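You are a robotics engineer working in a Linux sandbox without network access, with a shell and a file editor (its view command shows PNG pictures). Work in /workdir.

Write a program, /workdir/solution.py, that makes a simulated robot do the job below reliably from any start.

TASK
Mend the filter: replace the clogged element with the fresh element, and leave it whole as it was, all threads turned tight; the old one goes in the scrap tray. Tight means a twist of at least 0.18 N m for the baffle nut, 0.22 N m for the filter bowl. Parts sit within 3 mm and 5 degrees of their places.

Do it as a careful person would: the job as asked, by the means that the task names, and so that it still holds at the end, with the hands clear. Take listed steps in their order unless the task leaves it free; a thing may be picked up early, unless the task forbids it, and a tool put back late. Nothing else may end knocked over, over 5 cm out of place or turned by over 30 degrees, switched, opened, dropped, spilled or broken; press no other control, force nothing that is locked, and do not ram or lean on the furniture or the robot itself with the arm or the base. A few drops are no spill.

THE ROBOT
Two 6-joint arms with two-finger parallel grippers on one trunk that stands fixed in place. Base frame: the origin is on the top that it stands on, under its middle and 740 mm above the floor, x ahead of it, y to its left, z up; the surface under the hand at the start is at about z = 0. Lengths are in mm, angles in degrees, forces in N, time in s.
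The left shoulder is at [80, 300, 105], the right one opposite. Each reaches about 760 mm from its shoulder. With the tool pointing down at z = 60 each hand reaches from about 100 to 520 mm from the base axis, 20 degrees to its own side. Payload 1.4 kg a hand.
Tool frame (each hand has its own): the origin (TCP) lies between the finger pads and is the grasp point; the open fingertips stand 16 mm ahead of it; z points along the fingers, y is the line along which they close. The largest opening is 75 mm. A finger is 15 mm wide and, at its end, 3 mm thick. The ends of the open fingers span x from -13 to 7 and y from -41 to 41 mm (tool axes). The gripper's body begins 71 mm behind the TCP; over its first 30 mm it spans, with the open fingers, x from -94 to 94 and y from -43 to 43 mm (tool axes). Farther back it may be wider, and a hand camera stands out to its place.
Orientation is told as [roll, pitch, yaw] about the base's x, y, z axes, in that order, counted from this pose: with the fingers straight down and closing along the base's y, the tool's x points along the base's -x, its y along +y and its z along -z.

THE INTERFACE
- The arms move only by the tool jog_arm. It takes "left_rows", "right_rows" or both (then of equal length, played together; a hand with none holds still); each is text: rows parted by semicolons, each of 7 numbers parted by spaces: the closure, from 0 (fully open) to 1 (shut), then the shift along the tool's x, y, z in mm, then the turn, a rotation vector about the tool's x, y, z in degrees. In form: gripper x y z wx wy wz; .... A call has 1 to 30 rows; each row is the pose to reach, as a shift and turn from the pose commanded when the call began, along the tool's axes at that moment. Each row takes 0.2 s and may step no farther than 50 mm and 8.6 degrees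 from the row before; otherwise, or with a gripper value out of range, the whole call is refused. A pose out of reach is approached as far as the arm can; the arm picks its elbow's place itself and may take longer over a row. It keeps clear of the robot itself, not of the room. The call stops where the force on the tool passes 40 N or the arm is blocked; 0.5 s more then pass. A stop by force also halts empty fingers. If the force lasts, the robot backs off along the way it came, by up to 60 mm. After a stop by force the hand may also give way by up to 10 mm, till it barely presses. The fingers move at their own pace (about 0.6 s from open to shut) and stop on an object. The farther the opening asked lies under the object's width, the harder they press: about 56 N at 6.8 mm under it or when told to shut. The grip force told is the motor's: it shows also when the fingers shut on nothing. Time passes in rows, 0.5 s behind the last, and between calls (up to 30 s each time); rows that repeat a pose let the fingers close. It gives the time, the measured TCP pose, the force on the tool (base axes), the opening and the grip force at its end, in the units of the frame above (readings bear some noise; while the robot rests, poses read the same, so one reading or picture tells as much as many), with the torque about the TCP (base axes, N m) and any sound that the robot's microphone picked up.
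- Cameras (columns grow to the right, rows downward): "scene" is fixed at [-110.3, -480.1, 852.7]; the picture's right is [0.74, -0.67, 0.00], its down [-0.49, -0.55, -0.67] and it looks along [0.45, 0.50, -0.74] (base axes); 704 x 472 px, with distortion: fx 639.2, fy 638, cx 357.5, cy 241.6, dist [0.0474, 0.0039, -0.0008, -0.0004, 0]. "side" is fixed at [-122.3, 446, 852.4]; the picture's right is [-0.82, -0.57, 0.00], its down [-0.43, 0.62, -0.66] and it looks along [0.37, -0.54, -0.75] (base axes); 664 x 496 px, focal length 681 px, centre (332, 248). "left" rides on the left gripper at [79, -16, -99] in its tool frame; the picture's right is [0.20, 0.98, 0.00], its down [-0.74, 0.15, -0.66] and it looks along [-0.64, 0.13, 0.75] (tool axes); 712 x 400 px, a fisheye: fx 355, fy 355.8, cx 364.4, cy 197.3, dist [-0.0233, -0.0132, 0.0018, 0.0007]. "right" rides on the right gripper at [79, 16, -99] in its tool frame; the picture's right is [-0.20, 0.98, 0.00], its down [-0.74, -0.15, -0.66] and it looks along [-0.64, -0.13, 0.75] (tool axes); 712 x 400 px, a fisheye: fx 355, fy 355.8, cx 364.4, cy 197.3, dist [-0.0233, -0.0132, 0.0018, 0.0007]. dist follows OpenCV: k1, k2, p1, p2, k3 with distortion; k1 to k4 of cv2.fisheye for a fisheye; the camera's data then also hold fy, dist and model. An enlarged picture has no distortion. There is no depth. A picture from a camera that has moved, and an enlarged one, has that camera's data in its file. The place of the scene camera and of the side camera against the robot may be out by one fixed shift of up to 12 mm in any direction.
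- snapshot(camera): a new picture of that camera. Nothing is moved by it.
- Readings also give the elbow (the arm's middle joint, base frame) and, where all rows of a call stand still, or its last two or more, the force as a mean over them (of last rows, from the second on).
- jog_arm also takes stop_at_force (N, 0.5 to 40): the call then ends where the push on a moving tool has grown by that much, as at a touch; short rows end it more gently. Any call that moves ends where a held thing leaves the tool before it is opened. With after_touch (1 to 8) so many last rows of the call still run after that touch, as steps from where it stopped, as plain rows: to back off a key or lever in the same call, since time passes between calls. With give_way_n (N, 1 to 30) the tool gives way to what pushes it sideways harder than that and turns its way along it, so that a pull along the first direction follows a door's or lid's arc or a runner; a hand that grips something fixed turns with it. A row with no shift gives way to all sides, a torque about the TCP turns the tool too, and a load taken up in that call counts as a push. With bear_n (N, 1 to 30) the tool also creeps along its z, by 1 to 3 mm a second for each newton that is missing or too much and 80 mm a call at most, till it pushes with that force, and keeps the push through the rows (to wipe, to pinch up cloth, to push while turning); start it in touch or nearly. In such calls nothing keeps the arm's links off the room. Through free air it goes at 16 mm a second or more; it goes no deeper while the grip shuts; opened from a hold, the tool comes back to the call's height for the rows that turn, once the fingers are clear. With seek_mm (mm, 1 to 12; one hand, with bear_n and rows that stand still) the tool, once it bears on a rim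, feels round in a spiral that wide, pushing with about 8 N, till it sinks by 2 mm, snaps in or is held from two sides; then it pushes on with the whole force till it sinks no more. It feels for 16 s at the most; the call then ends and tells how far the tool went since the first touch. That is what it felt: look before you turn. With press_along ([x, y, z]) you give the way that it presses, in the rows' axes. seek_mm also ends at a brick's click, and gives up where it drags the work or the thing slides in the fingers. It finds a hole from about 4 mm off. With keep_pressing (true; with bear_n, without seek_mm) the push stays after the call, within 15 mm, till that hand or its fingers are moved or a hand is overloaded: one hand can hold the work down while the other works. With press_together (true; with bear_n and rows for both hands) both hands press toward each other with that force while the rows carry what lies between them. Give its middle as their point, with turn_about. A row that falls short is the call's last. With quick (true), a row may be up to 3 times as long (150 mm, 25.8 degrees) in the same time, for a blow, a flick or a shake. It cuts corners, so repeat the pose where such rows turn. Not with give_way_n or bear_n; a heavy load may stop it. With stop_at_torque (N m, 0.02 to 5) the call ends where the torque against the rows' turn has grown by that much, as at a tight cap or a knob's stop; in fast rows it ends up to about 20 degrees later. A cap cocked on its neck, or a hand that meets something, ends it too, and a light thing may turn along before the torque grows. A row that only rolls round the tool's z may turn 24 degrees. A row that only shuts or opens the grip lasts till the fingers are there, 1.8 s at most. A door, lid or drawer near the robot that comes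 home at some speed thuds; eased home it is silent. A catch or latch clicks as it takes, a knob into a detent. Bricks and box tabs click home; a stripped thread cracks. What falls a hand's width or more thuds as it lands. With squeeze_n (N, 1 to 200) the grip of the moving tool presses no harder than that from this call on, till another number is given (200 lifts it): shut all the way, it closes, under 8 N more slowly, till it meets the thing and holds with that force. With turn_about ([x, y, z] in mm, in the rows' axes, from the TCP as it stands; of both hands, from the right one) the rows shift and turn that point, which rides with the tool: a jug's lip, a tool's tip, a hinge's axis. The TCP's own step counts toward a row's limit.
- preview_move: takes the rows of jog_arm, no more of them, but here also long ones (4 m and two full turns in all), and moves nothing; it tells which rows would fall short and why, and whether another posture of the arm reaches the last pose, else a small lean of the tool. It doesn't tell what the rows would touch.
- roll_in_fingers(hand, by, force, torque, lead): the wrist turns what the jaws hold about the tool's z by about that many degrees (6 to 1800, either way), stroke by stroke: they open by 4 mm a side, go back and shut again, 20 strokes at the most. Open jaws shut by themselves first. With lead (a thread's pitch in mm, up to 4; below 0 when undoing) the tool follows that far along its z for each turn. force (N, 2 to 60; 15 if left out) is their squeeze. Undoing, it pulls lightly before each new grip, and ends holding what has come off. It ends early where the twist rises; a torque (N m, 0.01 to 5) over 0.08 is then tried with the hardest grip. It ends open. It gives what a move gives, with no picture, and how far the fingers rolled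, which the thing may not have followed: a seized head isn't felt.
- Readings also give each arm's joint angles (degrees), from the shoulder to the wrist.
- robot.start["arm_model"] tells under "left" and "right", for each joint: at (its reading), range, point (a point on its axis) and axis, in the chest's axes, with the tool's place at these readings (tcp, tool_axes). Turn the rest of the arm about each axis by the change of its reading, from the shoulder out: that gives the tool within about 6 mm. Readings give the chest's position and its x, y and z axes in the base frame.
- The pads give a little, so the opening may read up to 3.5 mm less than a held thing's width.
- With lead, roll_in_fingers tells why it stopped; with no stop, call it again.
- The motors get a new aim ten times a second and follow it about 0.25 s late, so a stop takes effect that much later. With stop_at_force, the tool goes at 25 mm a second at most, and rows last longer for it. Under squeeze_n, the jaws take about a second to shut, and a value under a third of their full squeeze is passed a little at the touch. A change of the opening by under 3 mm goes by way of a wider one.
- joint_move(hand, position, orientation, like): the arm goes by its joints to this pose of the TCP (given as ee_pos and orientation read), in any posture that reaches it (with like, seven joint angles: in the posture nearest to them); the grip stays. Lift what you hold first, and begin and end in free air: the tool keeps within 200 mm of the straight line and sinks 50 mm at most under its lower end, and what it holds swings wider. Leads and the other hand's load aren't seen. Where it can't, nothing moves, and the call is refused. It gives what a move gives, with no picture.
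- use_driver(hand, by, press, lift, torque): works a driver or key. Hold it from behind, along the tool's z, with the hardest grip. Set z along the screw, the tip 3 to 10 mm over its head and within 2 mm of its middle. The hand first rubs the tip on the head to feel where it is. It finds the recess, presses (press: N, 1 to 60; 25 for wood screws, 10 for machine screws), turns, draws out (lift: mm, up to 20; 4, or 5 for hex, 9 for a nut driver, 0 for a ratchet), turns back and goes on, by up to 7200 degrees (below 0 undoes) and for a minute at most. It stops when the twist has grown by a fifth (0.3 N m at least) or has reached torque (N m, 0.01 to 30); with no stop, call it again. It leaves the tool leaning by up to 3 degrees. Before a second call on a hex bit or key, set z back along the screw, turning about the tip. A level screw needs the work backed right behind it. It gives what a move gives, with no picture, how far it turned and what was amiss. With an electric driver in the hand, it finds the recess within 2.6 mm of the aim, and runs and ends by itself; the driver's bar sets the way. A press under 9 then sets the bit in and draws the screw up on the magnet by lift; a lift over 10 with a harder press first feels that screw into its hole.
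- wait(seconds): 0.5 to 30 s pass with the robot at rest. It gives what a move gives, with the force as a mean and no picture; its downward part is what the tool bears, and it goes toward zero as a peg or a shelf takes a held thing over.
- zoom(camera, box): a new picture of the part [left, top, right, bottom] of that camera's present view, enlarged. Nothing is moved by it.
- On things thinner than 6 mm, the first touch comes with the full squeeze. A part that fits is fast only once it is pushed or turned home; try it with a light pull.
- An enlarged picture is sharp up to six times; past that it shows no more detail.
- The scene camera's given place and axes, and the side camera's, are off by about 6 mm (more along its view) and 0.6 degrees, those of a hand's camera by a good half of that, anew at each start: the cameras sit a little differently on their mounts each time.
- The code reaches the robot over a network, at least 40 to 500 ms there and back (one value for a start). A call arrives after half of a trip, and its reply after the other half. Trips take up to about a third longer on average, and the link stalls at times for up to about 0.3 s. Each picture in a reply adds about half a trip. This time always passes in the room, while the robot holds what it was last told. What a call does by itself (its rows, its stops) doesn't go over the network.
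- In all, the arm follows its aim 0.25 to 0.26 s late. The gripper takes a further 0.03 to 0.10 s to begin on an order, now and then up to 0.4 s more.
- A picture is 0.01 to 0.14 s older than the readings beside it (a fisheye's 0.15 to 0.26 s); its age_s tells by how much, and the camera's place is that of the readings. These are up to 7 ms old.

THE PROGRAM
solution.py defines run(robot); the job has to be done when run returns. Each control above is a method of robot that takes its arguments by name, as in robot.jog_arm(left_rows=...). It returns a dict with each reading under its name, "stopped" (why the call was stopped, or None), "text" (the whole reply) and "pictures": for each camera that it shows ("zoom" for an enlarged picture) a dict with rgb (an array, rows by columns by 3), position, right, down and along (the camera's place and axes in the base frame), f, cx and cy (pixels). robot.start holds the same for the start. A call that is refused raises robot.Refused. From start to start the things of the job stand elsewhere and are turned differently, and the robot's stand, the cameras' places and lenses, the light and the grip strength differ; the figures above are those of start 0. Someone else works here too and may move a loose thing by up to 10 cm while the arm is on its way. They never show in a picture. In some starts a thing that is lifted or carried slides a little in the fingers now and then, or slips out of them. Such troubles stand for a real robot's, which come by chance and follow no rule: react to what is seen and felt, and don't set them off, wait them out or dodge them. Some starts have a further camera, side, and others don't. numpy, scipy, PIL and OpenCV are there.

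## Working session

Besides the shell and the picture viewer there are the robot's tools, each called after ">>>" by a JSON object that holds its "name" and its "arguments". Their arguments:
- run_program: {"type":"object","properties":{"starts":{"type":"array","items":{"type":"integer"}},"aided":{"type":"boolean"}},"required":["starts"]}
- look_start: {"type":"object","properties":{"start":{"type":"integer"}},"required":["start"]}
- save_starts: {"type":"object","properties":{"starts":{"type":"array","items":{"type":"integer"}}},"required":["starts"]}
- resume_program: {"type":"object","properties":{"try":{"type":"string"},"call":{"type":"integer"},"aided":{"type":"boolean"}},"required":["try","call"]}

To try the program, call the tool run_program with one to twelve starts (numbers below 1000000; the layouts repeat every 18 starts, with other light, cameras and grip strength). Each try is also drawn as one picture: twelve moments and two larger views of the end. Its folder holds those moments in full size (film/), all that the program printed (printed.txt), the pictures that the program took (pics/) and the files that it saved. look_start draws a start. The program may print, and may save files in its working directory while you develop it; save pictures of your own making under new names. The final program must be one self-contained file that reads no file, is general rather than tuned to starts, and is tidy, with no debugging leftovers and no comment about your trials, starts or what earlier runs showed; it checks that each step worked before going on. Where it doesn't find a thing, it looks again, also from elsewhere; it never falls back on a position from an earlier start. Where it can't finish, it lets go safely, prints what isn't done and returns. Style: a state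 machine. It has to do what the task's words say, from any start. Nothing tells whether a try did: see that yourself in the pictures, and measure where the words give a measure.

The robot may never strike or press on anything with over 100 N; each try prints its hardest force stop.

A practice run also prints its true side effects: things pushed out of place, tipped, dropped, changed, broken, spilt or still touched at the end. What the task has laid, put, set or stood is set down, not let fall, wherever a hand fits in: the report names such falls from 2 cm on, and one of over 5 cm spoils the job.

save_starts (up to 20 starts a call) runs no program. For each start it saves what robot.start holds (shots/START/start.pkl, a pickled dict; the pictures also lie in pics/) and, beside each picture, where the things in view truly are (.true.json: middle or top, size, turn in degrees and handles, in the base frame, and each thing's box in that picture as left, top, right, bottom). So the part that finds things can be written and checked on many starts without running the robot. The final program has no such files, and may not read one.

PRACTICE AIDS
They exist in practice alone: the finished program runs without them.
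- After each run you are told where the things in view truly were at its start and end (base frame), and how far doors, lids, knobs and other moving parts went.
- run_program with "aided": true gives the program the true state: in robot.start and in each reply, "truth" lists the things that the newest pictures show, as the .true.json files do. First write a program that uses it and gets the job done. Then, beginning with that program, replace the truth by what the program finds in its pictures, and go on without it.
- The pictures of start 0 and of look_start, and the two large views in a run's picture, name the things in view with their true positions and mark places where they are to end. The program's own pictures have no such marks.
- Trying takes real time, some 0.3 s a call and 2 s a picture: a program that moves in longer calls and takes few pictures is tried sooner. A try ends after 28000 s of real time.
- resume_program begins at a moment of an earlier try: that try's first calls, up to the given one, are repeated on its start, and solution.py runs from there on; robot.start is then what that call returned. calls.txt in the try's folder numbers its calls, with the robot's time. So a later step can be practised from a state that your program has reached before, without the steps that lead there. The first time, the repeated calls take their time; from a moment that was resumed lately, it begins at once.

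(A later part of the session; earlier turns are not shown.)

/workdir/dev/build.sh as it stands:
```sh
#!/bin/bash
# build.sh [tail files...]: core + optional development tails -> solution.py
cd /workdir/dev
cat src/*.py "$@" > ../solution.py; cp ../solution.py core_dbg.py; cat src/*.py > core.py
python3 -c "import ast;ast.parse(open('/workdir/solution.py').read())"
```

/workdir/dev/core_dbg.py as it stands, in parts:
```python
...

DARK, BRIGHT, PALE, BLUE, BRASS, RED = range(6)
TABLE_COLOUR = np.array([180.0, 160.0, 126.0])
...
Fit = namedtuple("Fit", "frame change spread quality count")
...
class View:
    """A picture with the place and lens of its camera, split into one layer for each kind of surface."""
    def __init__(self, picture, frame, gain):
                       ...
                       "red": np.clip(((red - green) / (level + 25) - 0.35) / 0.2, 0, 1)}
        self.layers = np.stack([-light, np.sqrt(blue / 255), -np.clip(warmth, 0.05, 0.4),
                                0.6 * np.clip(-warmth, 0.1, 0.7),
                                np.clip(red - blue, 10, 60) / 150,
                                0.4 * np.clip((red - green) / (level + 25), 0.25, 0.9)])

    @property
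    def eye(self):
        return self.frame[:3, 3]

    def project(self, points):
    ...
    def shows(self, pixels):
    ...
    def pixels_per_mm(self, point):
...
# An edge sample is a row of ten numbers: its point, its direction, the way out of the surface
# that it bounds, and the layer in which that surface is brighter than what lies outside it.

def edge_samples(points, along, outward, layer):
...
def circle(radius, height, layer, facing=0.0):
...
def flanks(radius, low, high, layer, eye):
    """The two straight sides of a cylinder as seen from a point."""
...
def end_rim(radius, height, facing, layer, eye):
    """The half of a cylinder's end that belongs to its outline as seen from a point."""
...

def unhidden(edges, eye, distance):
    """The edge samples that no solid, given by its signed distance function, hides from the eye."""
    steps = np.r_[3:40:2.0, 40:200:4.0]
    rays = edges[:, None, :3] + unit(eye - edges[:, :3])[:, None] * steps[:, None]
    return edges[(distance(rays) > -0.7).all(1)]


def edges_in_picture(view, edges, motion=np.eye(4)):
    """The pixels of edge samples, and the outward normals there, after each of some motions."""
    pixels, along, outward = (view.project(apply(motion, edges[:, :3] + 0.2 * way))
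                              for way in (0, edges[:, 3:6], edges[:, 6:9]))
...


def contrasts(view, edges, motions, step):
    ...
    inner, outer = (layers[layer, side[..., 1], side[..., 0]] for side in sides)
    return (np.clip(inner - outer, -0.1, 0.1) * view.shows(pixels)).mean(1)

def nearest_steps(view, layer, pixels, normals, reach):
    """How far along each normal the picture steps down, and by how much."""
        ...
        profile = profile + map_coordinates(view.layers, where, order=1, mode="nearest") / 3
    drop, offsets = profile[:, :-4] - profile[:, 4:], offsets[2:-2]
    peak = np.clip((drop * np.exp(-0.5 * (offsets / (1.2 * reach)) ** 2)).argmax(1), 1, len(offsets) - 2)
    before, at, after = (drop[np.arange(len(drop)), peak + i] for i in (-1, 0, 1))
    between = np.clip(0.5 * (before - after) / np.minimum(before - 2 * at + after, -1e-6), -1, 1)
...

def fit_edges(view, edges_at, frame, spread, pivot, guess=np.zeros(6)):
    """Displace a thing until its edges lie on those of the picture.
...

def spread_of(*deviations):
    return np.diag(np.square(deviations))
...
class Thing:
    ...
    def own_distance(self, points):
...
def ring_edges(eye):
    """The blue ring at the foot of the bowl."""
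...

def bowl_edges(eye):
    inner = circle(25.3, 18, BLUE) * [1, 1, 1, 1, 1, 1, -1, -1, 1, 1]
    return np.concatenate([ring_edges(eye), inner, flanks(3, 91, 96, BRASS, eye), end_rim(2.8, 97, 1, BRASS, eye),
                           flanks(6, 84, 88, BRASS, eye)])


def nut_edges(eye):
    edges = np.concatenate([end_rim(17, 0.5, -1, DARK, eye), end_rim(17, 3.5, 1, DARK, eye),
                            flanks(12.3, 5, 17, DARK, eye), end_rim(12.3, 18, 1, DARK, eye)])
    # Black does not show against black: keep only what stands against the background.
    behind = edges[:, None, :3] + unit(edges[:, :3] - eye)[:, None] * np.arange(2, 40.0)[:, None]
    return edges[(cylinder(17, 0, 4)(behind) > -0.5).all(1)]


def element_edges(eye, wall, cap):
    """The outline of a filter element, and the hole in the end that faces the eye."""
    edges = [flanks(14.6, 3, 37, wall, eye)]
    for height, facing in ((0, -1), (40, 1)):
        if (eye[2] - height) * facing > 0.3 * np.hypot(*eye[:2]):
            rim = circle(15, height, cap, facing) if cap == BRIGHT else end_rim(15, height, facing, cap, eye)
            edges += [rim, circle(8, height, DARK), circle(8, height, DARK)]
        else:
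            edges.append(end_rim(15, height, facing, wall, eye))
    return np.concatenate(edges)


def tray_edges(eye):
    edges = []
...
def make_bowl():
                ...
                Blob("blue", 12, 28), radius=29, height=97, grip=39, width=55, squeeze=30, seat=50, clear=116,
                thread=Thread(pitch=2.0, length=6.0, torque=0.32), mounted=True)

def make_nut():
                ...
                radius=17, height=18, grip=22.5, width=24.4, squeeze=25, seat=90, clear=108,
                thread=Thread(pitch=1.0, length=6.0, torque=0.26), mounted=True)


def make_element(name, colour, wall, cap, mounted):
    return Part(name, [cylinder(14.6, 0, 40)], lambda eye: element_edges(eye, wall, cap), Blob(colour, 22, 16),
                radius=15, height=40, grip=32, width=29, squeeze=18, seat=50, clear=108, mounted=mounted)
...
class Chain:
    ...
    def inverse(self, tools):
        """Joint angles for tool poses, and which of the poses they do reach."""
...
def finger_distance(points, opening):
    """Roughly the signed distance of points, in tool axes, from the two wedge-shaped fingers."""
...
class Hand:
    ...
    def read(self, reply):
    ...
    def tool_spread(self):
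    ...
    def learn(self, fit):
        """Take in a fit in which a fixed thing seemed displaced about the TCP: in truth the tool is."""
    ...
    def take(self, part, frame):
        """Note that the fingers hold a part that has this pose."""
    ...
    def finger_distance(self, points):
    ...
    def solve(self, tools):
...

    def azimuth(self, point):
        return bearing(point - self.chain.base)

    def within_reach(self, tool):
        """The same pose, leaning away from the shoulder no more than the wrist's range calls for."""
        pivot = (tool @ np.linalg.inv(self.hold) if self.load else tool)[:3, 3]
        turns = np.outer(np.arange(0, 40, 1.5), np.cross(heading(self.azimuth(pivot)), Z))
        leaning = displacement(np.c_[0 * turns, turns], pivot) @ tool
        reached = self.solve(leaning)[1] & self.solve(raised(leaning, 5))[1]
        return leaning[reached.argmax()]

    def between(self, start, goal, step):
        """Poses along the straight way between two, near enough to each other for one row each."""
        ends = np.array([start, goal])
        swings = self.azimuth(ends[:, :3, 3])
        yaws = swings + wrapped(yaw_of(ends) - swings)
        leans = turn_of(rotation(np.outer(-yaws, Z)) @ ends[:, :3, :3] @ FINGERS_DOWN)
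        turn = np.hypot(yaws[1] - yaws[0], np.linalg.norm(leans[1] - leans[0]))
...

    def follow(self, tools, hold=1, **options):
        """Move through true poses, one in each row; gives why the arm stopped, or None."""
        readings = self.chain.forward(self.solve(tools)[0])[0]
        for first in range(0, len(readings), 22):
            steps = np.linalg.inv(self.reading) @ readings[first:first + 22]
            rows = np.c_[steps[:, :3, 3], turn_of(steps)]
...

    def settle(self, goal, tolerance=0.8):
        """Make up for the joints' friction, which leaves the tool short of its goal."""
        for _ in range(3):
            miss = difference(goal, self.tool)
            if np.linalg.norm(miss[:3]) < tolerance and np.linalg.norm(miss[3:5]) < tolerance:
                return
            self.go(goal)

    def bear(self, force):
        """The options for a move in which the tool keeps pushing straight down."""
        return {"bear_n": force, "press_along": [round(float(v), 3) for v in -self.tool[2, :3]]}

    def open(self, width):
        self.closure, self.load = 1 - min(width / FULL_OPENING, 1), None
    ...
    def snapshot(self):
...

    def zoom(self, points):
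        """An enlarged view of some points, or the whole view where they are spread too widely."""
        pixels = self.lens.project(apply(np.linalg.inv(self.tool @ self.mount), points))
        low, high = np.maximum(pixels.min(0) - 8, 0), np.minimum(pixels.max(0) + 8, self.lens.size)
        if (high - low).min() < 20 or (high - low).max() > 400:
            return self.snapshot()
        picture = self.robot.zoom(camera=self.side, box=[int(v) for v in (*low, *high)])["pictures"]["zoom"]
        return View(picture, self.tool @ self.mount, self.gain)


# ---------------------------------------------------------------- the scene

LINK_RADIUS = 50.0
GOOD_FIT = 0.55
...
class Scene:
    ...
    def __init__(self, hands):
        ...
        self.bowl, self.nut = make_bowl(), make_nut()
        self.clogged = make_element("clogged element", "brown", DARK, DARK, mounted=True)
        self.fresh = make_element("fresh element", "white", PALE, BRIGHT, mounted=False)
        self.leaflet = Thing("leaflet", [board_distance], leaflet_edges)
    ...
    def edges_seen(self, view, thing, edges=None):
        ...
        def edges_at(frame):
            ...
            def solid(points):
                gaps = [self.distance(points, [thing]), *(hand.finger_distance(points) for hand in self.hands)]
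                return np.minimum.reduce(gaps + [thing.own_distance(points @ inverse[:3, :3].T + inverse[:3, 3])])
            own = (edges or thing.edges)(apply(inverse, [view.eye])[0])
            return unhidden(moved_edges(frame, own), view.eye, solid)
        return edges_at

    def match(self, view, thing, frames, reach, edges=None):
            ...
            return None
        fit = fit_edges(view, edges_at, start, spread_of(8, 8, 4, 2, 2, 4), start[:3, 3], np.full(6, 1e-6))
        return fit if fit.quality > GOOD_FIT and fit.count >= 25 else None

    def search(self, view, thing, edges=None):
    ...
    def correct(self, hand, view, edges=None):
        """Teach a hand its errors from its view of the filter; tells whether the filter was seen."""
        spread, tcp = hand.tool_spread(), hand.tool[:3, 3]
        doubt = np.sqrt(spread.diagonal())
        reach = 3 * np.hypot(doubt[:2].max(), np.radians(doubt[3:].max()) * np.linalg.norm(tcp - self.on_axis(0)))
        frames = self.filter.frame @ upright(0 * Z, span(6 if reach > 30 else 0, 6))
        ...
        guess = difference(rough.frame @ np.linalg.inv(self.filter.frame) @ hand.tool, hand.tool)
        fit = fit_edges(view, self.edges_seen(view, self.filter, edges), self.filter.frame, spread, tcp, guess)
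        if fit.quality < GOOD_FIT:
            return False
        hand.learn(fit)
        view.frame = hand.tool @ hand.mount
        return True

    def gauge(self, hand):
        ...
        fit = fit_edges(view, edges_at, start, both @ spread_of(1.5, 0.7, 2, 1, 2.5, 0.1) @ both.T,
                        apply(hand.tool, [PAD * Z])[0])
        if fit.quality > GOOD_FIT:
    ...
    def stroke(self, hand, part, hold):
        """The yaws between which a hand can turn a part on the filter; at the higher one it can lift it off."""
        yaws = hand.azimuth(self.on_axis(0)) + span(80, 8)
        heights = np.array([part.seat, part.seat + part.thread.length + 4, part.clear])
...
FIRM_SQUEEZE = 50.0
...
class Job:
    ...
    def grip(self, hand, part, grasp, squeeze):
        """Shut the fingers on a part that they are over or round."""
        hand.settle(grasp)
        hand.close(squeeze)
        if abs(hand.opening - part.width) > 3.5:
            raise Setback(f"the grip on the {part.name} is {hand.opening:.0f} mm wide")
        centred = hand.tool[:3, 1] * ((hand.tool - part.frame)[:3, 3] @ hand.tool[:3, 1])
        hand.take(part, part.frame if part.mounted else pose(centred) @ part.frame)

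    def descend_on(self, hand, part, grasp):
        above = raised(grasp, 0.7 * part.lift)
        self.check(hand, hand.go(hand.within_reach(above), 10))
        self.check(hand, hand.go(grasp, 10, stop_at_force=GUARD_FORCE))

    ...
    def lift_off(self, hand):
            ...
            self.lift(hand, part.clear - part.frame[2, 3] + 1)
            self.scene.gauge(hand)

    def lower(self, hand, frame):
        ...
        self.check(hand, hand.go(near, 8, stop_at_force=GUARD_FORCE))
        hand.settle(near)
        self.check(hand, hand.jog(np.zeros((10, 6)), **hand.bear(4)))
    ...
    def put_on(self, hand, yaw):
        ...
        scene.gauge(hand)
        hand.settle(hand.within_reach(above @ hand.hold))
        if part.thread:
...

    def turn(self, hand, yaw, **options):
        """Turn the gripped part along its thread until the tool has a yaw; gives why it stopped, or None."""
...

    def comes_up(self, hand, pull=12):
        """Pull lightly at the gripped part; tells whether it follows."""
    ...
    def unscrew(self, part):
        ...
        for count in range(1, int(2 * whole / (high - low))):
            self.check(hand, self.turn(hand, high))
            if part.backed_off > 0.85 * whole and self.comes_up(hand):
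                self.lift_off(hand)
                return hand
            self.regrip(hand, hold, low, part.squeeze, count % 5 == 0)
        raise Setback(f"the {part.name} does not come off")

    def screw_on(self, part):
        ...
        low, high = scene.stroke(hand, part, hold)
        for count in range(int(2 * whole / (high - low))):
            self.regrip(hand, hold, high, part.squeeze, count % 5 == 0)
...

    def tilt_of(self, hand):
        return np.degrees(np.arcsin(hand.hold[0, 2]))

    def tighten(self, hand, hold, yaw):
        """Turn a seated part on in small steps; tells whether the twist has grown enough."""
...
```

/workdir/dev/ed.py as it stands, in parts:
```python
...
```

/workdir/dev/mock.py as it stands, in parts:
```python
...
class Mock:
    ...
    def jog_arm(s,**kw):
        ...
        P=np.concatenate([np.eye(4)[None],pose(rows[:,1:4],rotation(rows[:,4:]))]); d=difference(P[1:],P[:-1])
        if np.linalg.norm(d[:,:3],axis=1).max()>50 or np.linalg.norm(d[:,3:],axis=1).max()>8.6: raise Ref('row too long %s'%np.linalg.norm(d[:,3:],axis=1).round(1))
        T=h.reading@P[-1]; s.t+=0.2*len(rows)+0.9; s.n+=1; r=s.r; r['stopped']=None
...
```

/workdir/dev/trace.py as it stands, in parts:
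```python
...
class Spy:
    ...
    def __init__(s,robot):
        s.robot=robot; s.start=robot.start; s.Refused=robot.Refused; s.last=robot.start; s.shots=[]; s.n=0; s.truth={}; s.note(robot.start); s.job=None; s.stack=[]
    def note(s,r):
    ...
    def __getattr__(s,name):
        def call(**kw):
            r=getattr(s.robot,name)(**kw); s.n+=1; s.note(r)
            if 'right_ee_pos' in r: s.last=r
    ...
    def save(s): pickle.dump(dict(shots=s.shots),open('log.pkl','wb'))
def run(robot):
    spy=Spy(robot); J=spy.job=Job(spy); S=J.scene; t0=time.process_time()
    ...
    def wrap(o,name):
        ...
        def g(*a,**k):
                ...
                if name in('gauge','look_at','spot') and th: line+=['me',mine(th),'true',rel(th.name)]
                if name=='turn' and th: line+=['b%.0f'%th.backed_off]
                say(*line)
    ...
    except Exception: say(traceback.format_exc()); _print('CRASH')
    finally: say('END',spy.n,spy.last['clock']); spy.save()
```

View /workdir/pics/a.png

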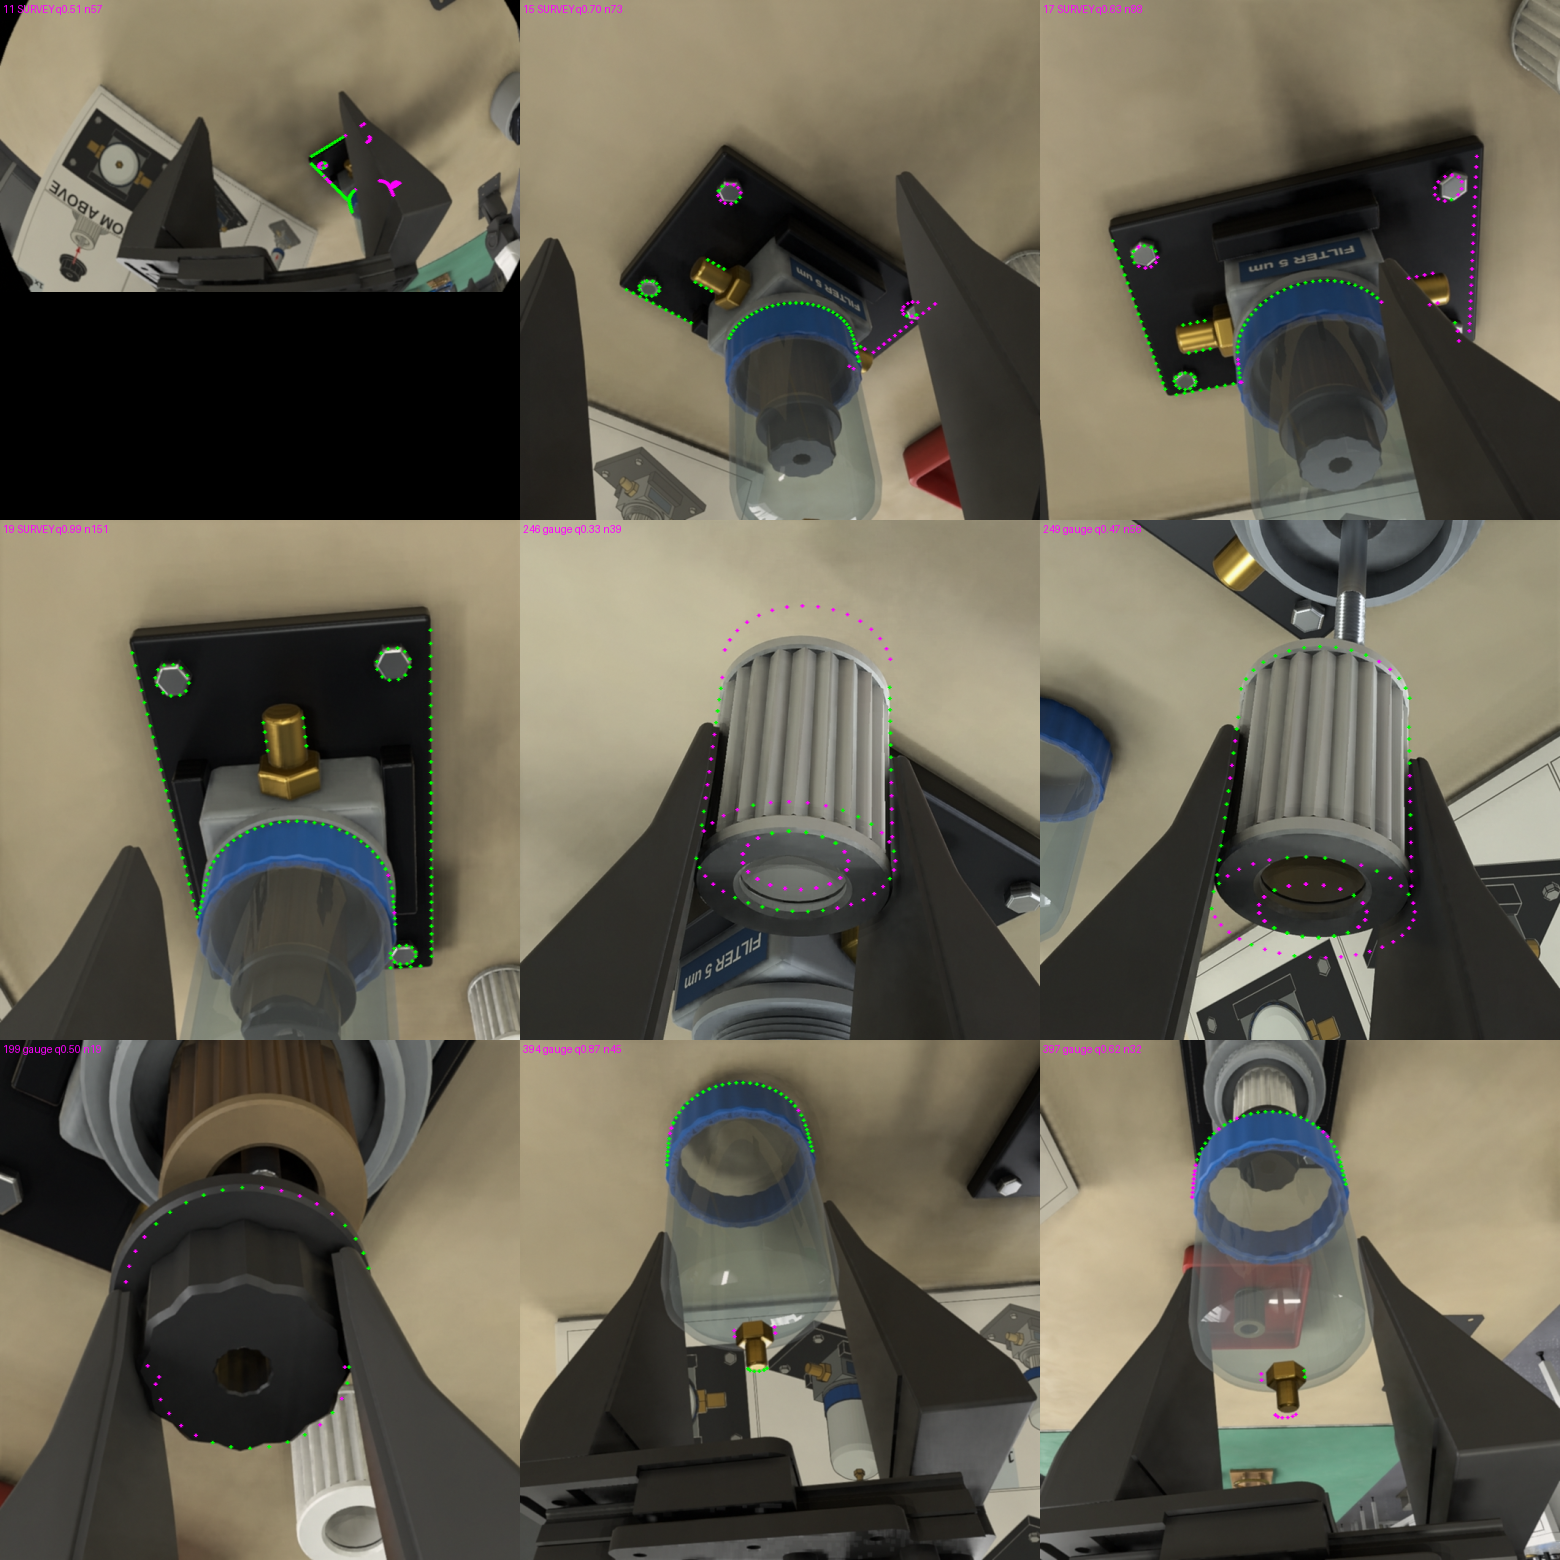

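```bash
cd /workdir/dev; python3 - <<'E'
from ed import *
sub("DARK, BRIGHT, PALE, BLUE, BRASS, RED = range(6)","DARK, BRIGHT, PALE, WHITE, BLUE, BRASS, RED, EITHER = range(8)")
cut("        self.layers = np.stack(","    @property\n    def eye",'''        self.layers = np.stack([-light, np.sqrt(blue / 255), -np.clip(warmth, 0.05, 0.4),
                                0.3 * np.clip((0.35 - warmth) / 0.3, 0, 1) * np.clip((light - 0.3) / 0.35, 0, 1),
                                0.6 * np.clip(-warmth, 0.1, 0.7), np.clip(red - blue, 10, 60) / 150,
                                0.4 * np.clip((red - green) / (level + 25), 0.25, 0.9), light])

''')
sub("# that it bounds, and the layer in which that surface is brighter than what lies outside it.","# that it bounds, and the layer in which that surface is brighter than what lies outside it.\n# In the layer EITHER, either side may be the brighter one.")
cut("def unhidden(","def edges_in_picture",'''def unhidden(edges, eye, distance):
    """The edge samples that no solid, given by its signed distance function, hides from the eye."""
    toward = unit(eye - edges[:, :3])[:, None]
    rays = np.concatenate([edges[:, None, :3] + toward * np.r_[3:40:2.0, 40:160:4.0][:, None],
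                           eye - toward * np.arange(50, 130, 4.0)[:, None]], 1)
    ahead = ((rays - edges[:, None, :3]) * toward).sum(-1) > 2
    return edges[((distance(rays) > -0.7) | ~ahead).all(1)]


''')
sub("    return (np.clip(inner - outer, -0.1, 0.1) * view.shows(pixels)).mean(1)","    drop = np.where(edges[:, 9] == EITHER, np.abs(inner - outer) - 0.02, inner - outer)\n    return (np.clip(drop, -0.1, 0.1) * view.shows(pixels)).mean(1)")
sub("    drop, offsets = profile[:, :-4] - profile[:, 4:], offsets[2:-2]\n","    drop, offsets = profile[:, :-4] - profile[:, 4:], offsets[2:-2]\n    drop[layer == EITHER] = np.abs(drop[layer == EITHER])\n")
cut("def fit_edges(","def spread_of",'''def fit_edges(view, edges_at, frame, spread, pivot, guess=np.zeros(6), reaches=(4.0, 2.5, 1.6, 1.0, 0.8)):
    """Displace a thing until its edges lie on those of the picture, sought ever nearer to them.

    edges_at(frame) gives the edges to be seen of the thing in a pose; spread is the covariance
    that its displacement about the pivot is thought to have. The result's quality is the share
    of the edge samples that were met.
    """
    change, belief = np.array(guess, float), np.linalg.inv(spread)
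    nudges = np.r_[np.zeros((1, 6)), 0.01 * np.eye(6)]
    for reach_mm in reaches:
        motion = displacement(change, pivot)
        edges = edges_at(motion @ frame)
        edges = edges[view.shows(view.project(edges[:, :3]))]
        if len(edges) < 10:
            return Fit(frame, change, spread, 0.0, 0)
        scale = view.pixels_per_mm(edges[:, :3].mean(0))
        reach = max(2.0, reach_mm * scale)
        pixels, normals = edges_in_picture(view, edges)
        offsets, strength = nearest_steps(view, edges[:, 9].astype(int), pixels, normals, reach)
        targets = pixels + normals * offsets[:, None]
        points = apply(np.linalg.inv(motion), edges[:, :3])
        tolerance, noise = max(0.8, reach / 2.2), np.hypot(1.5, 0.5 * scale)
        for _ in range(4):
            misses = ((view.project(apply(displacement(change + nudges, pivot), points)) - targets) * normals).sum(-1)
            slopes = (misses[1:] - misses[0]).T / 0.01
            weights = np.clip(strength / 0.05, 0, 1) / (1 + (misses[0] / tolerance) ** 2) ** 2 / noise ** 2
            information = slopes.T @ (slopes * weights[:, None]) + belief
            change = change - np.linalg.solve(information, slopes.T @ (weights * misses[0]) + belief @ change)
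    met = (np.abs(misses[0]) < max(1.0, 0.55 * scale)) & (strength > 0.02 * min(1.0, 3 / scale))
    return Fit(displacement(change, pivot) @ frame, change, np.linalg.inv(information), met.mean(), int(met.sum()))


''')
sub('''        fit = fit_edges(view, edges_at, start, spread_of(8, 8, 4, 2, 2, 4), start[:3, 3], np.full(6, 1e-6))
        return fit if fit.quality > GOOD_FIT and fit.count >= 25 else None
''','''        fit = None
        for nearer in (0, 1, -1):
            guess = np.r_[nearer * 0.03 * (view.eye - start[:3, 3]), 0, 0, 0]
            trial = fit_edges(view, edges_at, start, spread_of(8, 8, 5, 2, 2, 4), start[:3, 3], guess)
            fit = trial if fit is None or trial.count > fit.count else fit
            if not 0.35 < fit.quality < 0.85:
                break
        return fit if fit.quality > GOOD_FIT and fit.count >= 25 else None
''')
sub('''        fit = fit_edges(view, self.edges_seen(view, self.filter, edges), self.filter.frame, spread, tcp, guess)
        if fit.quality < GOOD_FIT:
            return False
        hand.learn(fit)
        view.frame = hand.tool @ hand.mount
        return True
''','''        for _ in range(3):
            fit = fit_edges(view, self.edges_seen(view, self.filter, edges), self.filter.frame, hand.tool_spread(),
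                            tcp, guess, (1.2, 0.8))
            if fit.quality > rough.quality - 0.06:
                hand.learn(fit)
                view.frame = hand.tool @ hand.mount
                return True
            hand.spread *= 4  # the picture shows that the hand was too sure of itself
        hand.spread /= 64
        return False
''')
sub('''        spread, tcp = hand.tool_spread(), hand.tool[:3, 3]
        doubt = np.sqrt(spread.diagonal())
''','''        doubt, tcp = np.sqrt(hand.tool_spread().diagonal()), hand.tool[:3, 3]
''')
sub('''            own = (edges or thing.edges)(apply(inverse, [view.eye])[0])''','''            own = (edges or thing.edges)(apply(inverse, [view.eye])[0])''')
sub('''                gaps = [self.distance(points, [thing]), *(hand.finger_distance(points) for hand in self.hands)]
                return np.minimum.reduce(gaps + [thing.own_distance(points @ inverse[:3, :3].T + inverse[:3, 3])])
''','''                gaps = [self.distance(points, [thing]), *(hand.finger_distance(points) for hand in self.hands)]
                if thing is not self.bowl:  # the bowl is transparent
                    gaps.append(thing.own_distance(points @ inverse[:3, :3].T + inverse[:3, 3]))
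                return np.minimum.reduce(gaps)
''')
cut("def bowl_edges(eye):","def tray_edges",'''def bowl_edges(eye):
    """The ring, which shows all round through the dome, and the brass drain on top."""
    bore = end_rim(BORE, 18, -1, BLUE, eye - 2 * (eye[2] - 18) * Z * 0) * [1, 1, 1, 1, 1, 1, -1, -1, -1, 1]
    return np.concatenate([ring_edges(eye), end_rim(28.6, 18, 1, BLUE, eye), bore,
                           flanks(3, 91, 96, BRASS, eye), end_rim(2.8, 97, 1, BRASS, eye)])


def nut_edges(eye):
    outline = np.concatenate([end_rim(17, 0.5, -1, DARK, eye), end_rim(17, 3.5, 1, DARK, eye),
                              flanks(12.3, 5, 17, DARK, eye), end_rim(12.3, 18, 1, DARK, eye)])
    # Black does not show against black: keep only what stands against the background.
    behind = outline[:, None, :3] + unit(outline[:, :3] - eye)[:, None] * np.arange(2, 40.0)[:, None]
    return np.concatenate([outline[(cylinder(17, 0, 4)(behind) > -0.5).all(1)], circle(3.1, 18, EITHER)])


def element_edges(eye, layer):
    """The outline of a filter element, and the end that faces the eye with its hole."""
    edges = [flanks(14.6, 3, 37, layer, eye)]
    for height, facing in ((0, -1), (40, 1)):
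        if (eye[2] - height) * facing > 0.3 * np.hypot(*eye[:2]):
            edges += [circle(14.8, height, EITHER), circle(8, height, EITHER)]
        else:
            edges.append(end_rim(15, height, facing, layer, eye))
    return np.concatenate(edges)


''')
sub("BORE, 18, -1, BLUE, eye - 2 * (eye[2] - 18) * Z * 0)","25.3, 18, -1, BLUE, eye)")
sub("def make_element(name, colour, wall, cap, mounted):","def make_element(name, colour, layer, mounted):")
sub("element_edges(eye, wall, cap), Blob","element_edges(eye, layer), Blob")
sub('"brown", DARK, DARK, mounted','"brown", DARK, mounted')
sub('"white", PALE, BRIGHT, mounted','"white", WHITE, mounted')
sub('''apply(hand.tool, [PAD * Z])[0])''','''apply(hand.tool, [PAD * Z])[0], reaches=(2.5, 1.6, 1.0, 0.8))''')
E
./build.sh trace.py;python3 rep.py 24 0 '[15,17,101,238,246,249,199,201,223,235,394,397]' 4 420
```

```text
(no output)
```

View /workdir/pics/a.png

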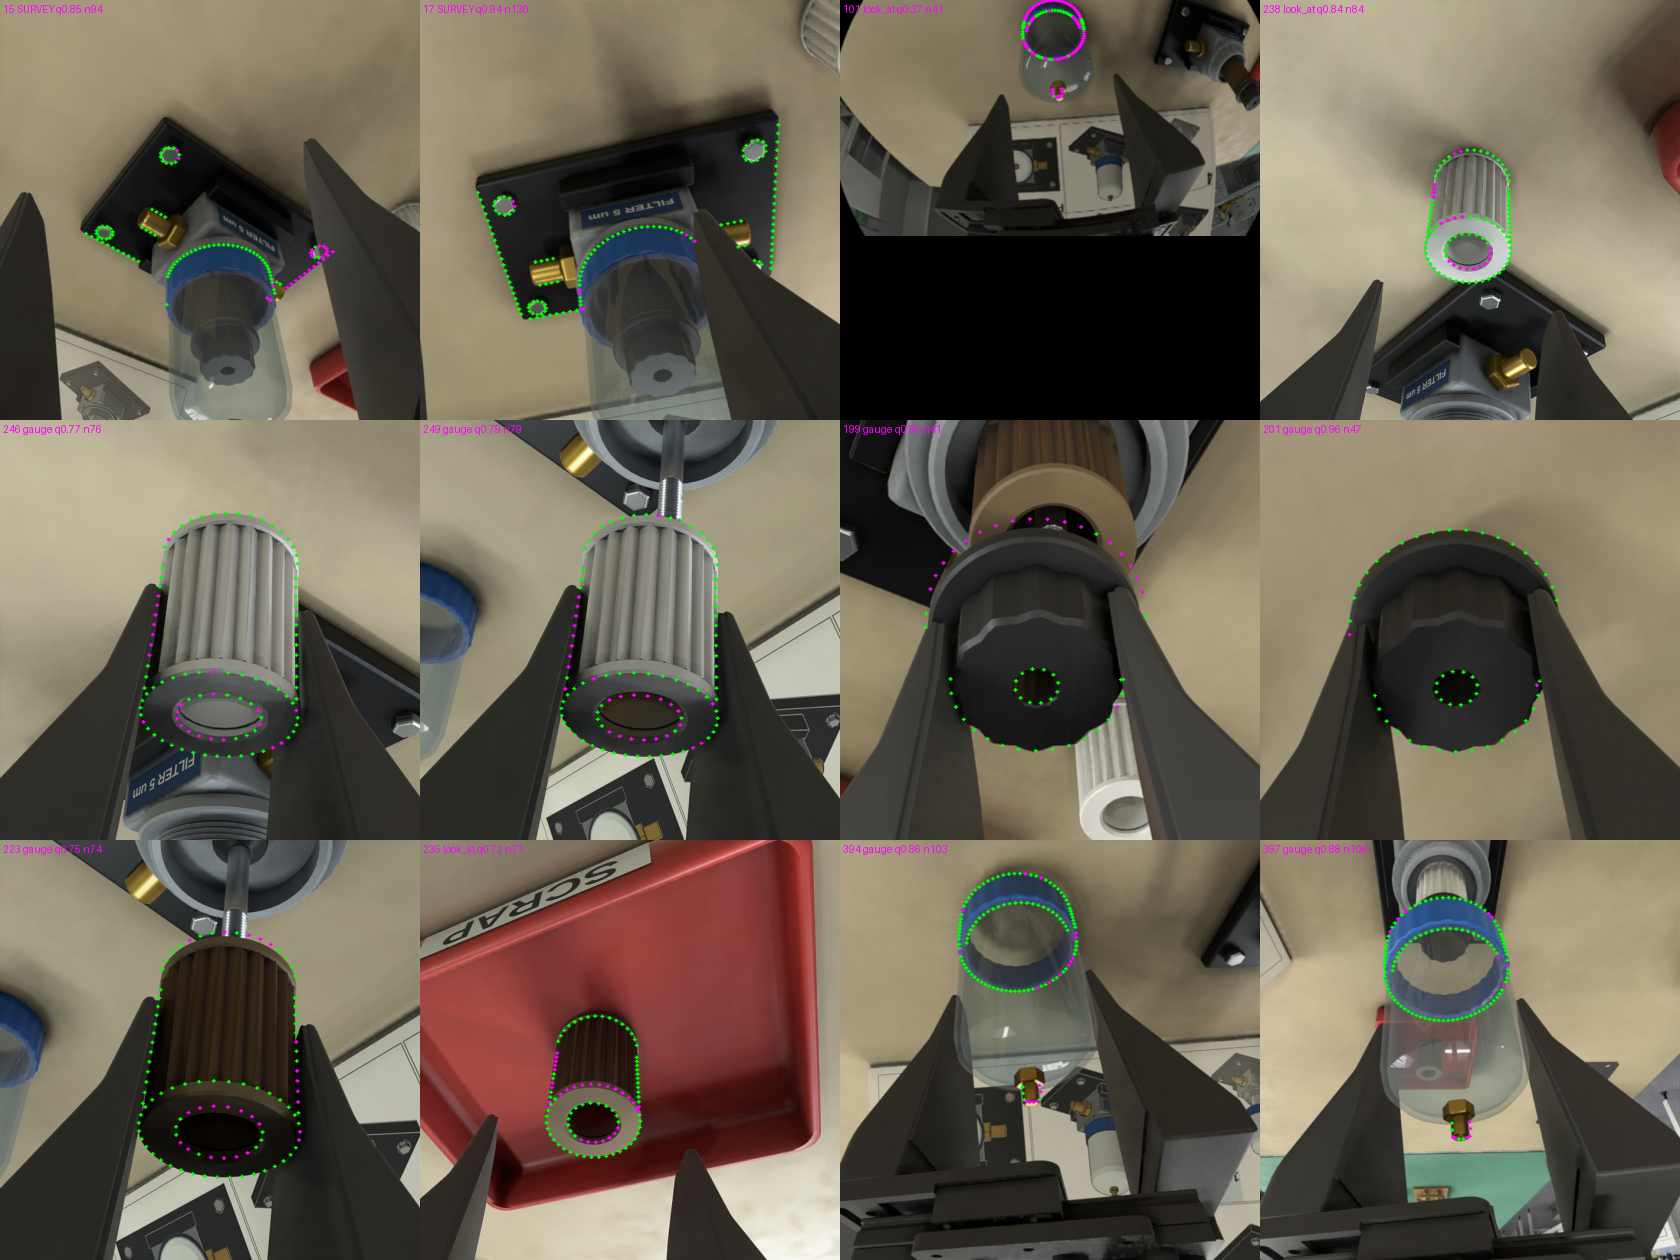

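```bash
cd /workdir/dev; python3 - <<'E'
from ed import *
sub("circle(8, height, EITHER)","circle(8.3, height, EITHER)")
cut("    def zoom(self, points):",None,'''    def zoom(self, points):
        """An enlarged view of some points, or the whole view where they lie outside it."""
        pixels = self.lens.project(apply(np.linalg.inv(self.tool @ self.mount), points))
        low, high = pixels.min(0) - 8, pixels.max(0) + 8
        excess = np.maximum(high - low - 440, 0) / 2
        low, high = np.maximum(low + excess, 0), np.minimum(high - excess, self.lens.size)
        if (high - low).min() < 20:
            return self.snapshot()
        picture = self.robot.zoom(camera=self.side, box=[int(v) for v in (*low, *high)])["pictures"]["zoom"]
        return View(picture, self.tool @ self.mount, self.gain)


''')
cut("    def settle(self, goal","    def bear(",'''    def settle(self, goal, tolerance):
        """Make up for the joints' friction, which leaves the tool short of its goal."""
        for _ in range(2):
            miss = difference(goal, self.tool)
            if np.linalg.norm(miss[:3]) > tolerance or np.linalg.norm(miss[3:5]) > tolerance:
                self.go(goal)

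''')
sub("        hand.settle(grasp)\n        hand.close","        hand.settle(grasp, 2.5 if part.mounted else 1.5)\n        hand.close")
sub("hand.settle(near)","hand.settle(near, 1.0)")
sub("hand.settle(hand.within_reach(above @ hand.hold))","hand.settle(hand.within_reach(above @ hand.hold), 1.5)")
sub("self.scene.gauge(hand)\n        if self.lower","self.scene.gauge(hand)\n        if self.lower") 
sub('''        centred = hand.tool[:3, 1] * ((hand.tool - part.frame)[:3, 3] @ hand.tool[:3, 1])
        hand.take(part, part.frame if part.mounted else pose(centred) @ part.frame)
''','''        across = hand.tool[:3, 1]
        hand.take(part, pose(across * (across @ (hand.tool - part.frame)[:3, 3])) @ part.frame)
''')
sub("span(80, 8)","span(88, 8)")
cut("    def turn(self, hand, yaw","    def comes_up",'''    def turn(self, hand, yaw, step=7.9, **options):
        """Turn the gripped part along its thread until the tool has a yaw; gives why it stopped, or None."""
        part, start = hand.load, hand.yaw
        turns = np.linspace(0, yaw - start, int(np.ceil(abs(yaw - start) / step)) + 1)[1:]
        rises = np.outer(turns / 360 * part.thread.pitch, Z)
        tools = displacement(np.c_[rises, np.outer(turns, Z)], self.scene.on_axis(0)) @ hand.tool
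        stopped = hand.follow(tools, quick=step > 8, **options)
        part.backed_off += hand.yaw - start
        self.check(hand, None)
        return stopped

    def regrip(self, hand, hold, yaw, squeeze, look):
        """Let go of a part on the filter, swing round it and grip it again."""
        part = hand.load
        hand.open(part.opening)
        self.scene.mount(part)
        grasps = upright(part.frame[:3, 3], np.linspace(hand.yaw, yaw, int(abs(yaw - hand.yaw) / 22) + 2)[1:]) @ hold
        self.check(hand, hand.follow(grasps, hold=2, quick=True))
        if look:
            self.take_bearings(hand)
        self.grip(hand, part, grasps[-1], squeeze)

''')
sub('''    def azimuth(self, point):
        return bearing(point - self.chain.base)
''','''    def azimuth(self, point):
        return bearing(point - self.chain.base)

    def yaw_at(self, tools):
        """The yaw of tool poses, counted on from the way that the arm points."""
        swing = self.azimuth(tools[..., :3, 3])
        return swing + wrapped(yaw_of(tools) - swing)

    @property
    def yaw(self):
        return self.yaw_at(self.tool)
''')
sub('''        swings = self.azimuth(ends[:, :3, 3])
        yaws = swings + wrapped(yaw_of(ends) - swings)
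''','''        yaws = self.yaw_at(ends)
''')
sub("self.check(hand, self.turn(hand, high))\n            if part.backed_off > 0.85 * whole","self.check(hand, self.turn(hand, high, 7.9 if count == 1 else 15))\n            if part.backed_off > 0.9 * whole")
sub("count % 5 == 0)\n        raise Setback(f\"the {part.name} does not come off","count % 6 == 0)\n        raise Setback(f\"the {part.name} does not come off")
cut("        for count in range(int(2 * whole / (high - low))):","    def tilt_of",'''        frictions = [0.0]
        for count in range(int(2 * whole / (high - low))):
            self.regrip(hand, hold, high, part.squeeze, count % 6 == 0)
            near = part.backed_off < high - low + 120
            if not self.turn(hand, low, 7.9 if near else 15, stop_at_torque=0.1 if near else 0.2):
                frictions.append(hand.twist)
            elif self.tighten(hand, hold, (low + high) / 2 + 40, np.median(frictions)):
                part.backed_off = 0.0
                self.let_go(hand)
                return
        raise Setback(f"the {part.name} does not come tight")

''')
cut("    def tighten(","def run(robot)",'''    def tighten(self, hand, hold, yaw, friction):
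        """Turn a seated part on in small steps; tells whether the twist has risen to what is wanted."""
        part = hand.load
        self.regrip(hand, hold, yaw, FIRM_SQUEEZE, False)
        twists = []
        for _ in range(24):
            self.check(hand, self.turn(hand, hand.yaw - 3.5, hold=3))
            twists.append(hand.twist - max(friction, 0.0))
            if np.mean(twists[-2:]) > max(part.thread.torque, np.mean(twists[:2]) + 0.12):
                return True
        return False


''')
sub("length=6.0, torque=0.32","length=6.0, torque=0.38")
sub("length=6.0, torque=0.26","length=6.0, torque=0.34")
sub("        self.check(hand, hand.go(hand.within_reach(above), 10))\n        self.check(hand, hand.go(grasp, 10, stop_at_force=GUARD_FORCE))","        self.check(hand, hand.go(hand.within_reach(above), 10))\n        self.check(hand, hand.go(grasp, 5, stop_at_force=GUARD_FORCE))")
sub('''    def follow(self, tools, hold=1, **options):''','''    def follow(self, tools, hold=1, **options):''')
sub("range(0, len(readings), 22)","range(0, len(readings), 23)")
sub("readings[first:first + 22]","readings[first:first + 23]")
s=open('trace.py').read()
s=s.replace("r=getattr(s.robot,name)(**kw); s.n+=1; s.note(r)","t=time.time(); r=getattr(s.robot,name)(**kw); s.n+=1; s.note(r); k=(name,any(h.load is not None for h in s.job.hands),s.stack[0][:5] if s.stack else ''); s.prof[k]=s.prof.get(k,0)+np.array([1,time.time()-t,r.get('clock',s.last['clock'])-s.last['clock']])")
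s=s.replace("s.job=None;","s.job=None; s.prof={}; s.t0=time.time();")
s=s.replace("finally: say('END',spy.n,spy.last['clock']);","finally: say('END',spy.n,spy.last['clock'],time.ctime(spy.t0),time.ctime()); say('PROF',spy.prof);")
s=s.replace("line+=['b%.0f'%th.backed_off]","line+=['b%.0f g%.0f'%(th.backed_off,spy.last[h.side+'_gripper_force'])]")
open('trace.py','w').write(s)
s=open('mock.py').read()
s=s.replace("if np.linalg.norm(d[:,:3],axis=1).max()>50 or np.linalg.norm(d[:,3:],axis=1).max()>8.6:","k=3 if kw.get('quick') else 1\n        if np.linalg.norm(d[:,:3],axis=1).max()>50*k or np.linalg.norm(d[:,3:],axis=1).max()>8.6*k:")
open('mock.py','w').write(s)
E
./build.sh trace.py; python3 mock.py '[1,3]' 1
```

```text
The filter is mended.
1 bow:r0 176 | nut:r0 176 | clo:r14 | fre:r0 | nut:r0 176 | bow:r0 176 calls 254 t 611 cpu 21 [(10, 'REMOVE_BOWL', 'r'), (14, 'FIT_BOWL', 'r'), (14, 'FIT_FRESH', 'r')] park []
The filter is mended.
3 bow:r14 160 | nut:r0 176 | clo:l7 | fre:r0 | nut:r0 176 | bow:r14 160 calls 263 t 632 cpu 26 [(12, 'FIT_NUT', 'r'), (14, 'FIT_BOWL', 'r'), (14, 'FIT_FRESH', 'r')] park []
```

>>> {"name": "run_program", "arguments": {"starts": [1,2,3,7,11,17], "aided": true}}

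```text
start 1: the program ran to its end; ended at 707 s after 354 calls; force stops 0; side effects: none; picture: runs/025_start1/film.png
truly, at the start (base frame, mm): fresh element middle [399.0, -196.0, 20.0], turned -103.0 degrees; baffle nut middle [280.0, -110.0, 99.0], turned -90.0 degrees; filter bowl middle [280.0, -110.0, 99.0], turned -90.0 degrees; clogged element middle [280.0, -110.0, 70.0], turned -90.0 degrees; scrap tray top [290.0, 110.0, 4.0], turned -90.0 degrees; scrap tray middle [290.0, 110.0, 13.0], turned -90.0 degrees; leaflet middle [621.0, -136.0, 133.0], turned -86.0 degrees
truly, at the end (base frame, mm): fresh element middle [280.0, -109.0, 70.0], turned -118.0 degrees; baffle nut middle [280.0, -110.0, 99.0], turned -10.0 degrees; filter bowl middle [280.0, -110.0, 99.0], turned 42.0 degrees; clogged element middle [293.0, 110.0, 24.0], turned -69.0 degrees; scrap tray top [290.0, 110.0, 4.0], turned -90.0 degrees; scrap tray middle [290.0, 110.0, 13.0], turned -90.0 degrees
The filter is mended.

start 2: the program ran to its end; ended at 372 s after 158 calls; force stops 0; side effects: none; picture: runs/025_start2/film.png
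truly, at the start (base frame, mm): fresh element middle [59.0, -68.0, 20.0], turned 98.0 degrees; baffle nut middle [180.0, -10.0, 99.0], turned -90.0 degrees; filter bowl middle [180.0, -10.0, 99.0], turned -90.0 degrees; clogged element middle [180.0, -10.0, 70.0], turned -90.0 degrees; scrap tray top [190.0, 210.0, 4.0], turned -90.0 degrees; scrap tray middle [190.0, 210.0, 13.0], turned -90.0 degrees; leaflet middle [391.0, 44.0, 133.0], turned -85.0 degrees
truly, at the end (base frame, mm): fresh element middle [59.0, -68.0, 20.0], turned 98.0 degrees; baffle nut middle [180.0, -10.0, 99.0], turned -90.0 degrees; filter bowl middle [258.0, -189.0, 49.0], turned -78.0 degrees; clogged element middle [180.0, -10.0, 70.0], turned -90.0 degrees; scrap tray top [190.0, 210.0, 4.0], turned -90.0 degrees; scrap tray middle [190.0, 210.0, 13.0], turned -90.0 degrees; leaflet middle [391.0, 44.0, 133.0], turned -85.0 degrees
Setback in 'take the filter bowl off': the filter bowl is not to be seen
Setback in 'take the filter bowl off': the filter bowl is not to be seen
Setback in 'take the filter bowl off': the filter bowl is not to be seen
Setback in 'take the filter bowl off': the filter bowl is not to be seen
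Setback in 'take the filter bowl off': the filter bowl is not to be seen
Not done: take the filter bowl off; take the baffle nut off; put the clogged element in the scrap tray; put the fresh element in; screw the baffle nut on tight; screw the filter bowl on tight

start 3: the program ran to its end; ended at 430 s after 164 calls; force stops 0; side effects: none; picture: runs/025_start3/film.png
truly, at the start (base frame, mm): fresh element middle [197.0, -160.0, 20.0], turned -177.0 degrees; baffle nut middle [280.0, -10.0, 99.0], turned -90.0 degrees; filter bowl middle [280.0, -10.0, 99.0], turned -90.0 degrees; clogged element middle [280.0, -10.0, 70.0], turned -90.0 degrees; scrap tray top [290.0, 210.0, 4.0], turned -90.0 degrees; scrap tray middle [290.0, 210.0, 13.0], turned -90.0 degrees; leaflet middle [478.0, 9.0, 133.0], turned -91.0 degrees
truly, at the end (base frame, mm): fresh element middle [197.0, -160.0, 20.0], turned -177.0 degrees; baffle nut middle [280.0, -10.0, 99.0], turned -90.0 degrees; filter bowl middle [326.0, -189.0, 49.0], turned -54.0 degrees; clogged element middle [280.0, -10.0, 70.0], turned -90.0 degrees; scrap tray top [290.0, 210.0, 4.0], turned -90.0 degrees; scrap tray middle [290.0, 210.0, 13.0], turned -90.0 degrees
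Setback in 'take the filter bowl off': the filter bowl is not to be seen
Setback in 'take the filter bowl off': the filter bowl is not to be seen
Setback in 'take the filter bowl off': the filter bowl is not to be seen
Setback in 'take the filter bowl off': the filter bowl is not to be seen
Setback in 'take the filter bowl off': the filter bowl is not to be seen
Not done: take the filter bowl off; take the baffle nut off; put the clogged element in the scrap tray; put the fresh element in; screw the baffle nut on tight; screw the filter bowl on tight

start 7: the program ran to its end; ended at 721 s after 347 calls; force stops 0; side effects: none; picture: runs/025_start7/film.png
truly, at the start (base frame, mm): fresh element middle [398.0, -97.0, 20.0], turned -66.0 degrees; baffle nut middle [280.0, -110.0, 99.0], turned -90.0 degrees; filter bowl middle [280.0, -110.0, 99.0], turned -90.0 degrees; clogged element middle [280.0, -110.0, 70.0], turned -90.0 degrees; scrap tray top [290.0, 110.0, 4.0], turned -90.0 degrees; leaflet middle [554.0, -220.0, 133.0], turned -91.0 degrees; scrap tray middle [290.0, 110.0, 13.0], turned -90.0 degrees
truly, at the end (base frame, mm): fresh element middle [280.0, -110.0, 70.0], turned -65.0 degrees; baffle nut middle [280.0, -110.0, 99.0], turned -2.0 degrees; filter bowl middle [280.0, -110.0, 99.0], turned 53.0 degrees; clogged element middle [289.0, 108.0, 24.0], turned -73.0 degrees; scrap tray top [290.0, 110.0, 4.0], turned -90.0 degrees; scrap tray middle [290.0, 110.0, 13.0], turned -90.0 degrees; leaflet middle [554.0, -220.0, 133.0], turned -91.0 degrees
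The filter is mended.

start 11: the program ran to its end; ended at 383 s after 159 calls; force stops 0; side effects: none; picture: runs/025_start11/film.png
truly, at the start (base frame, mm): fresh element middle [146.0, -235.0, 20.0], turned -163.0 degrees; baffle nut middle [180.0, -60.0, 99.0], turned -90.0 degrees; filter bowl middle [180.0, -60.0, 99.0], turned -90.0 degrees; clogged element middle [180.0, -60.0, 70.0], turned -90.0 degrees; scrap tray top [190.0, 160.0, 4.0], turned -90.0 degrees; leaflet middle [455.0, -118.0, 133.0], turned -85.0 degrees; scrap tray middle [190.0, 160.0, 13.0], turned -90.0 degrees
truly, at the end (base frame, mm): fresh element middle [146.0, -235.0, 20.0], turned -163.0 degrees; baffle nut middle [180.0, -60.0, 99.0], turned -90.0 degrees; filter bowl middle [307.0, -215.0, 49.0], turned -92.0 degrees; clogged element middle [180.0, -60.0, 70.0], turned -90.0 degrees; scrap tray top [190.0, 160.0, 4.0], turned -90.0 degrees; scrap tray middle [190.0, 160.0, 13.0], turned -90.0 degrees; leaflet middle [455.0, -118.0, 133.0], turned -85.0 degrees
Setback in 'take the filter bowl off': the filter bowl is not to be seen
Setback in 'take the filter bowl off': the filter bowl is not to be seen
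Setback in 'take the filter bowl off': the filter bowl is not to be seen
Setback in 'take the filter bowl off': the filter bowl is not to be seen
Setback in 'take the filter bowl off': the filter bowl is not to be seen
Not done: take the filter bowl off; take the baffle nut off; put the clogged element in the scrap tray; put the fresh element in; screw the baffle nut on tight; screw the filter bowl on tight

start 17: the program ran to its end; ended at 558 s after 256 calls; force stops 0; side effects: none; picture: runs/025_start17/film.png
truly, at the start (base frame, mm): fresh element middle [137.0, -254.0, 20.0], turned -75.0 degrees; baffle nut middle [280.0, -60.0, 99.0], turned -90.0 degrees; filter bowl middle [280.0, -60.0, 99.0], turned -90.0 degrees; clogged element middle [280.0, -60.0, 70.0], turned -90.0 degrees; scrap tray top [290.0, 160.0, 4.0], turned -90.0 degrees; scrap tray middle [290.0, 160.0, 13.0], turned -90.0 degrees; leaflet middle [606.0, -99.0, 133.0], turned -96.0 degrees
truly, at the end (base frame, mm): fresh element middle [158.0, -55.0, 15.0], turned -2.0 degrees; baffle nut middle [135.0, -85.0, 9.0], turned -50.0 degrees; filter bowl middle [282.0, -251.0, 49.0], turned -71.0 degrees; clogged element middle [290.0, 162.0, 24.0], turned -64.0 degrees; scrap tray top [290.0, 160.0, 4.0], turned -90.0 degrees; scrap tray middle [290.0, 160.0, 13.0], turned -90.0 degrees
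Setback in 'put the fresh element in': the fresh element has slipped out of the fingers
Setback in 'put the fresh element in': the fresh element is not to be seen
Setback in 'put the fresh element in': the fresh element is not to be seen
Setback in 'put the fresh element in': the fresh element is not to be seen
Setback in 'put the fresh element in': the fresh element is not to be seen
Not done: put the fresh element in; screw the baffle nut on tight; screw the filter bowl on tight
```

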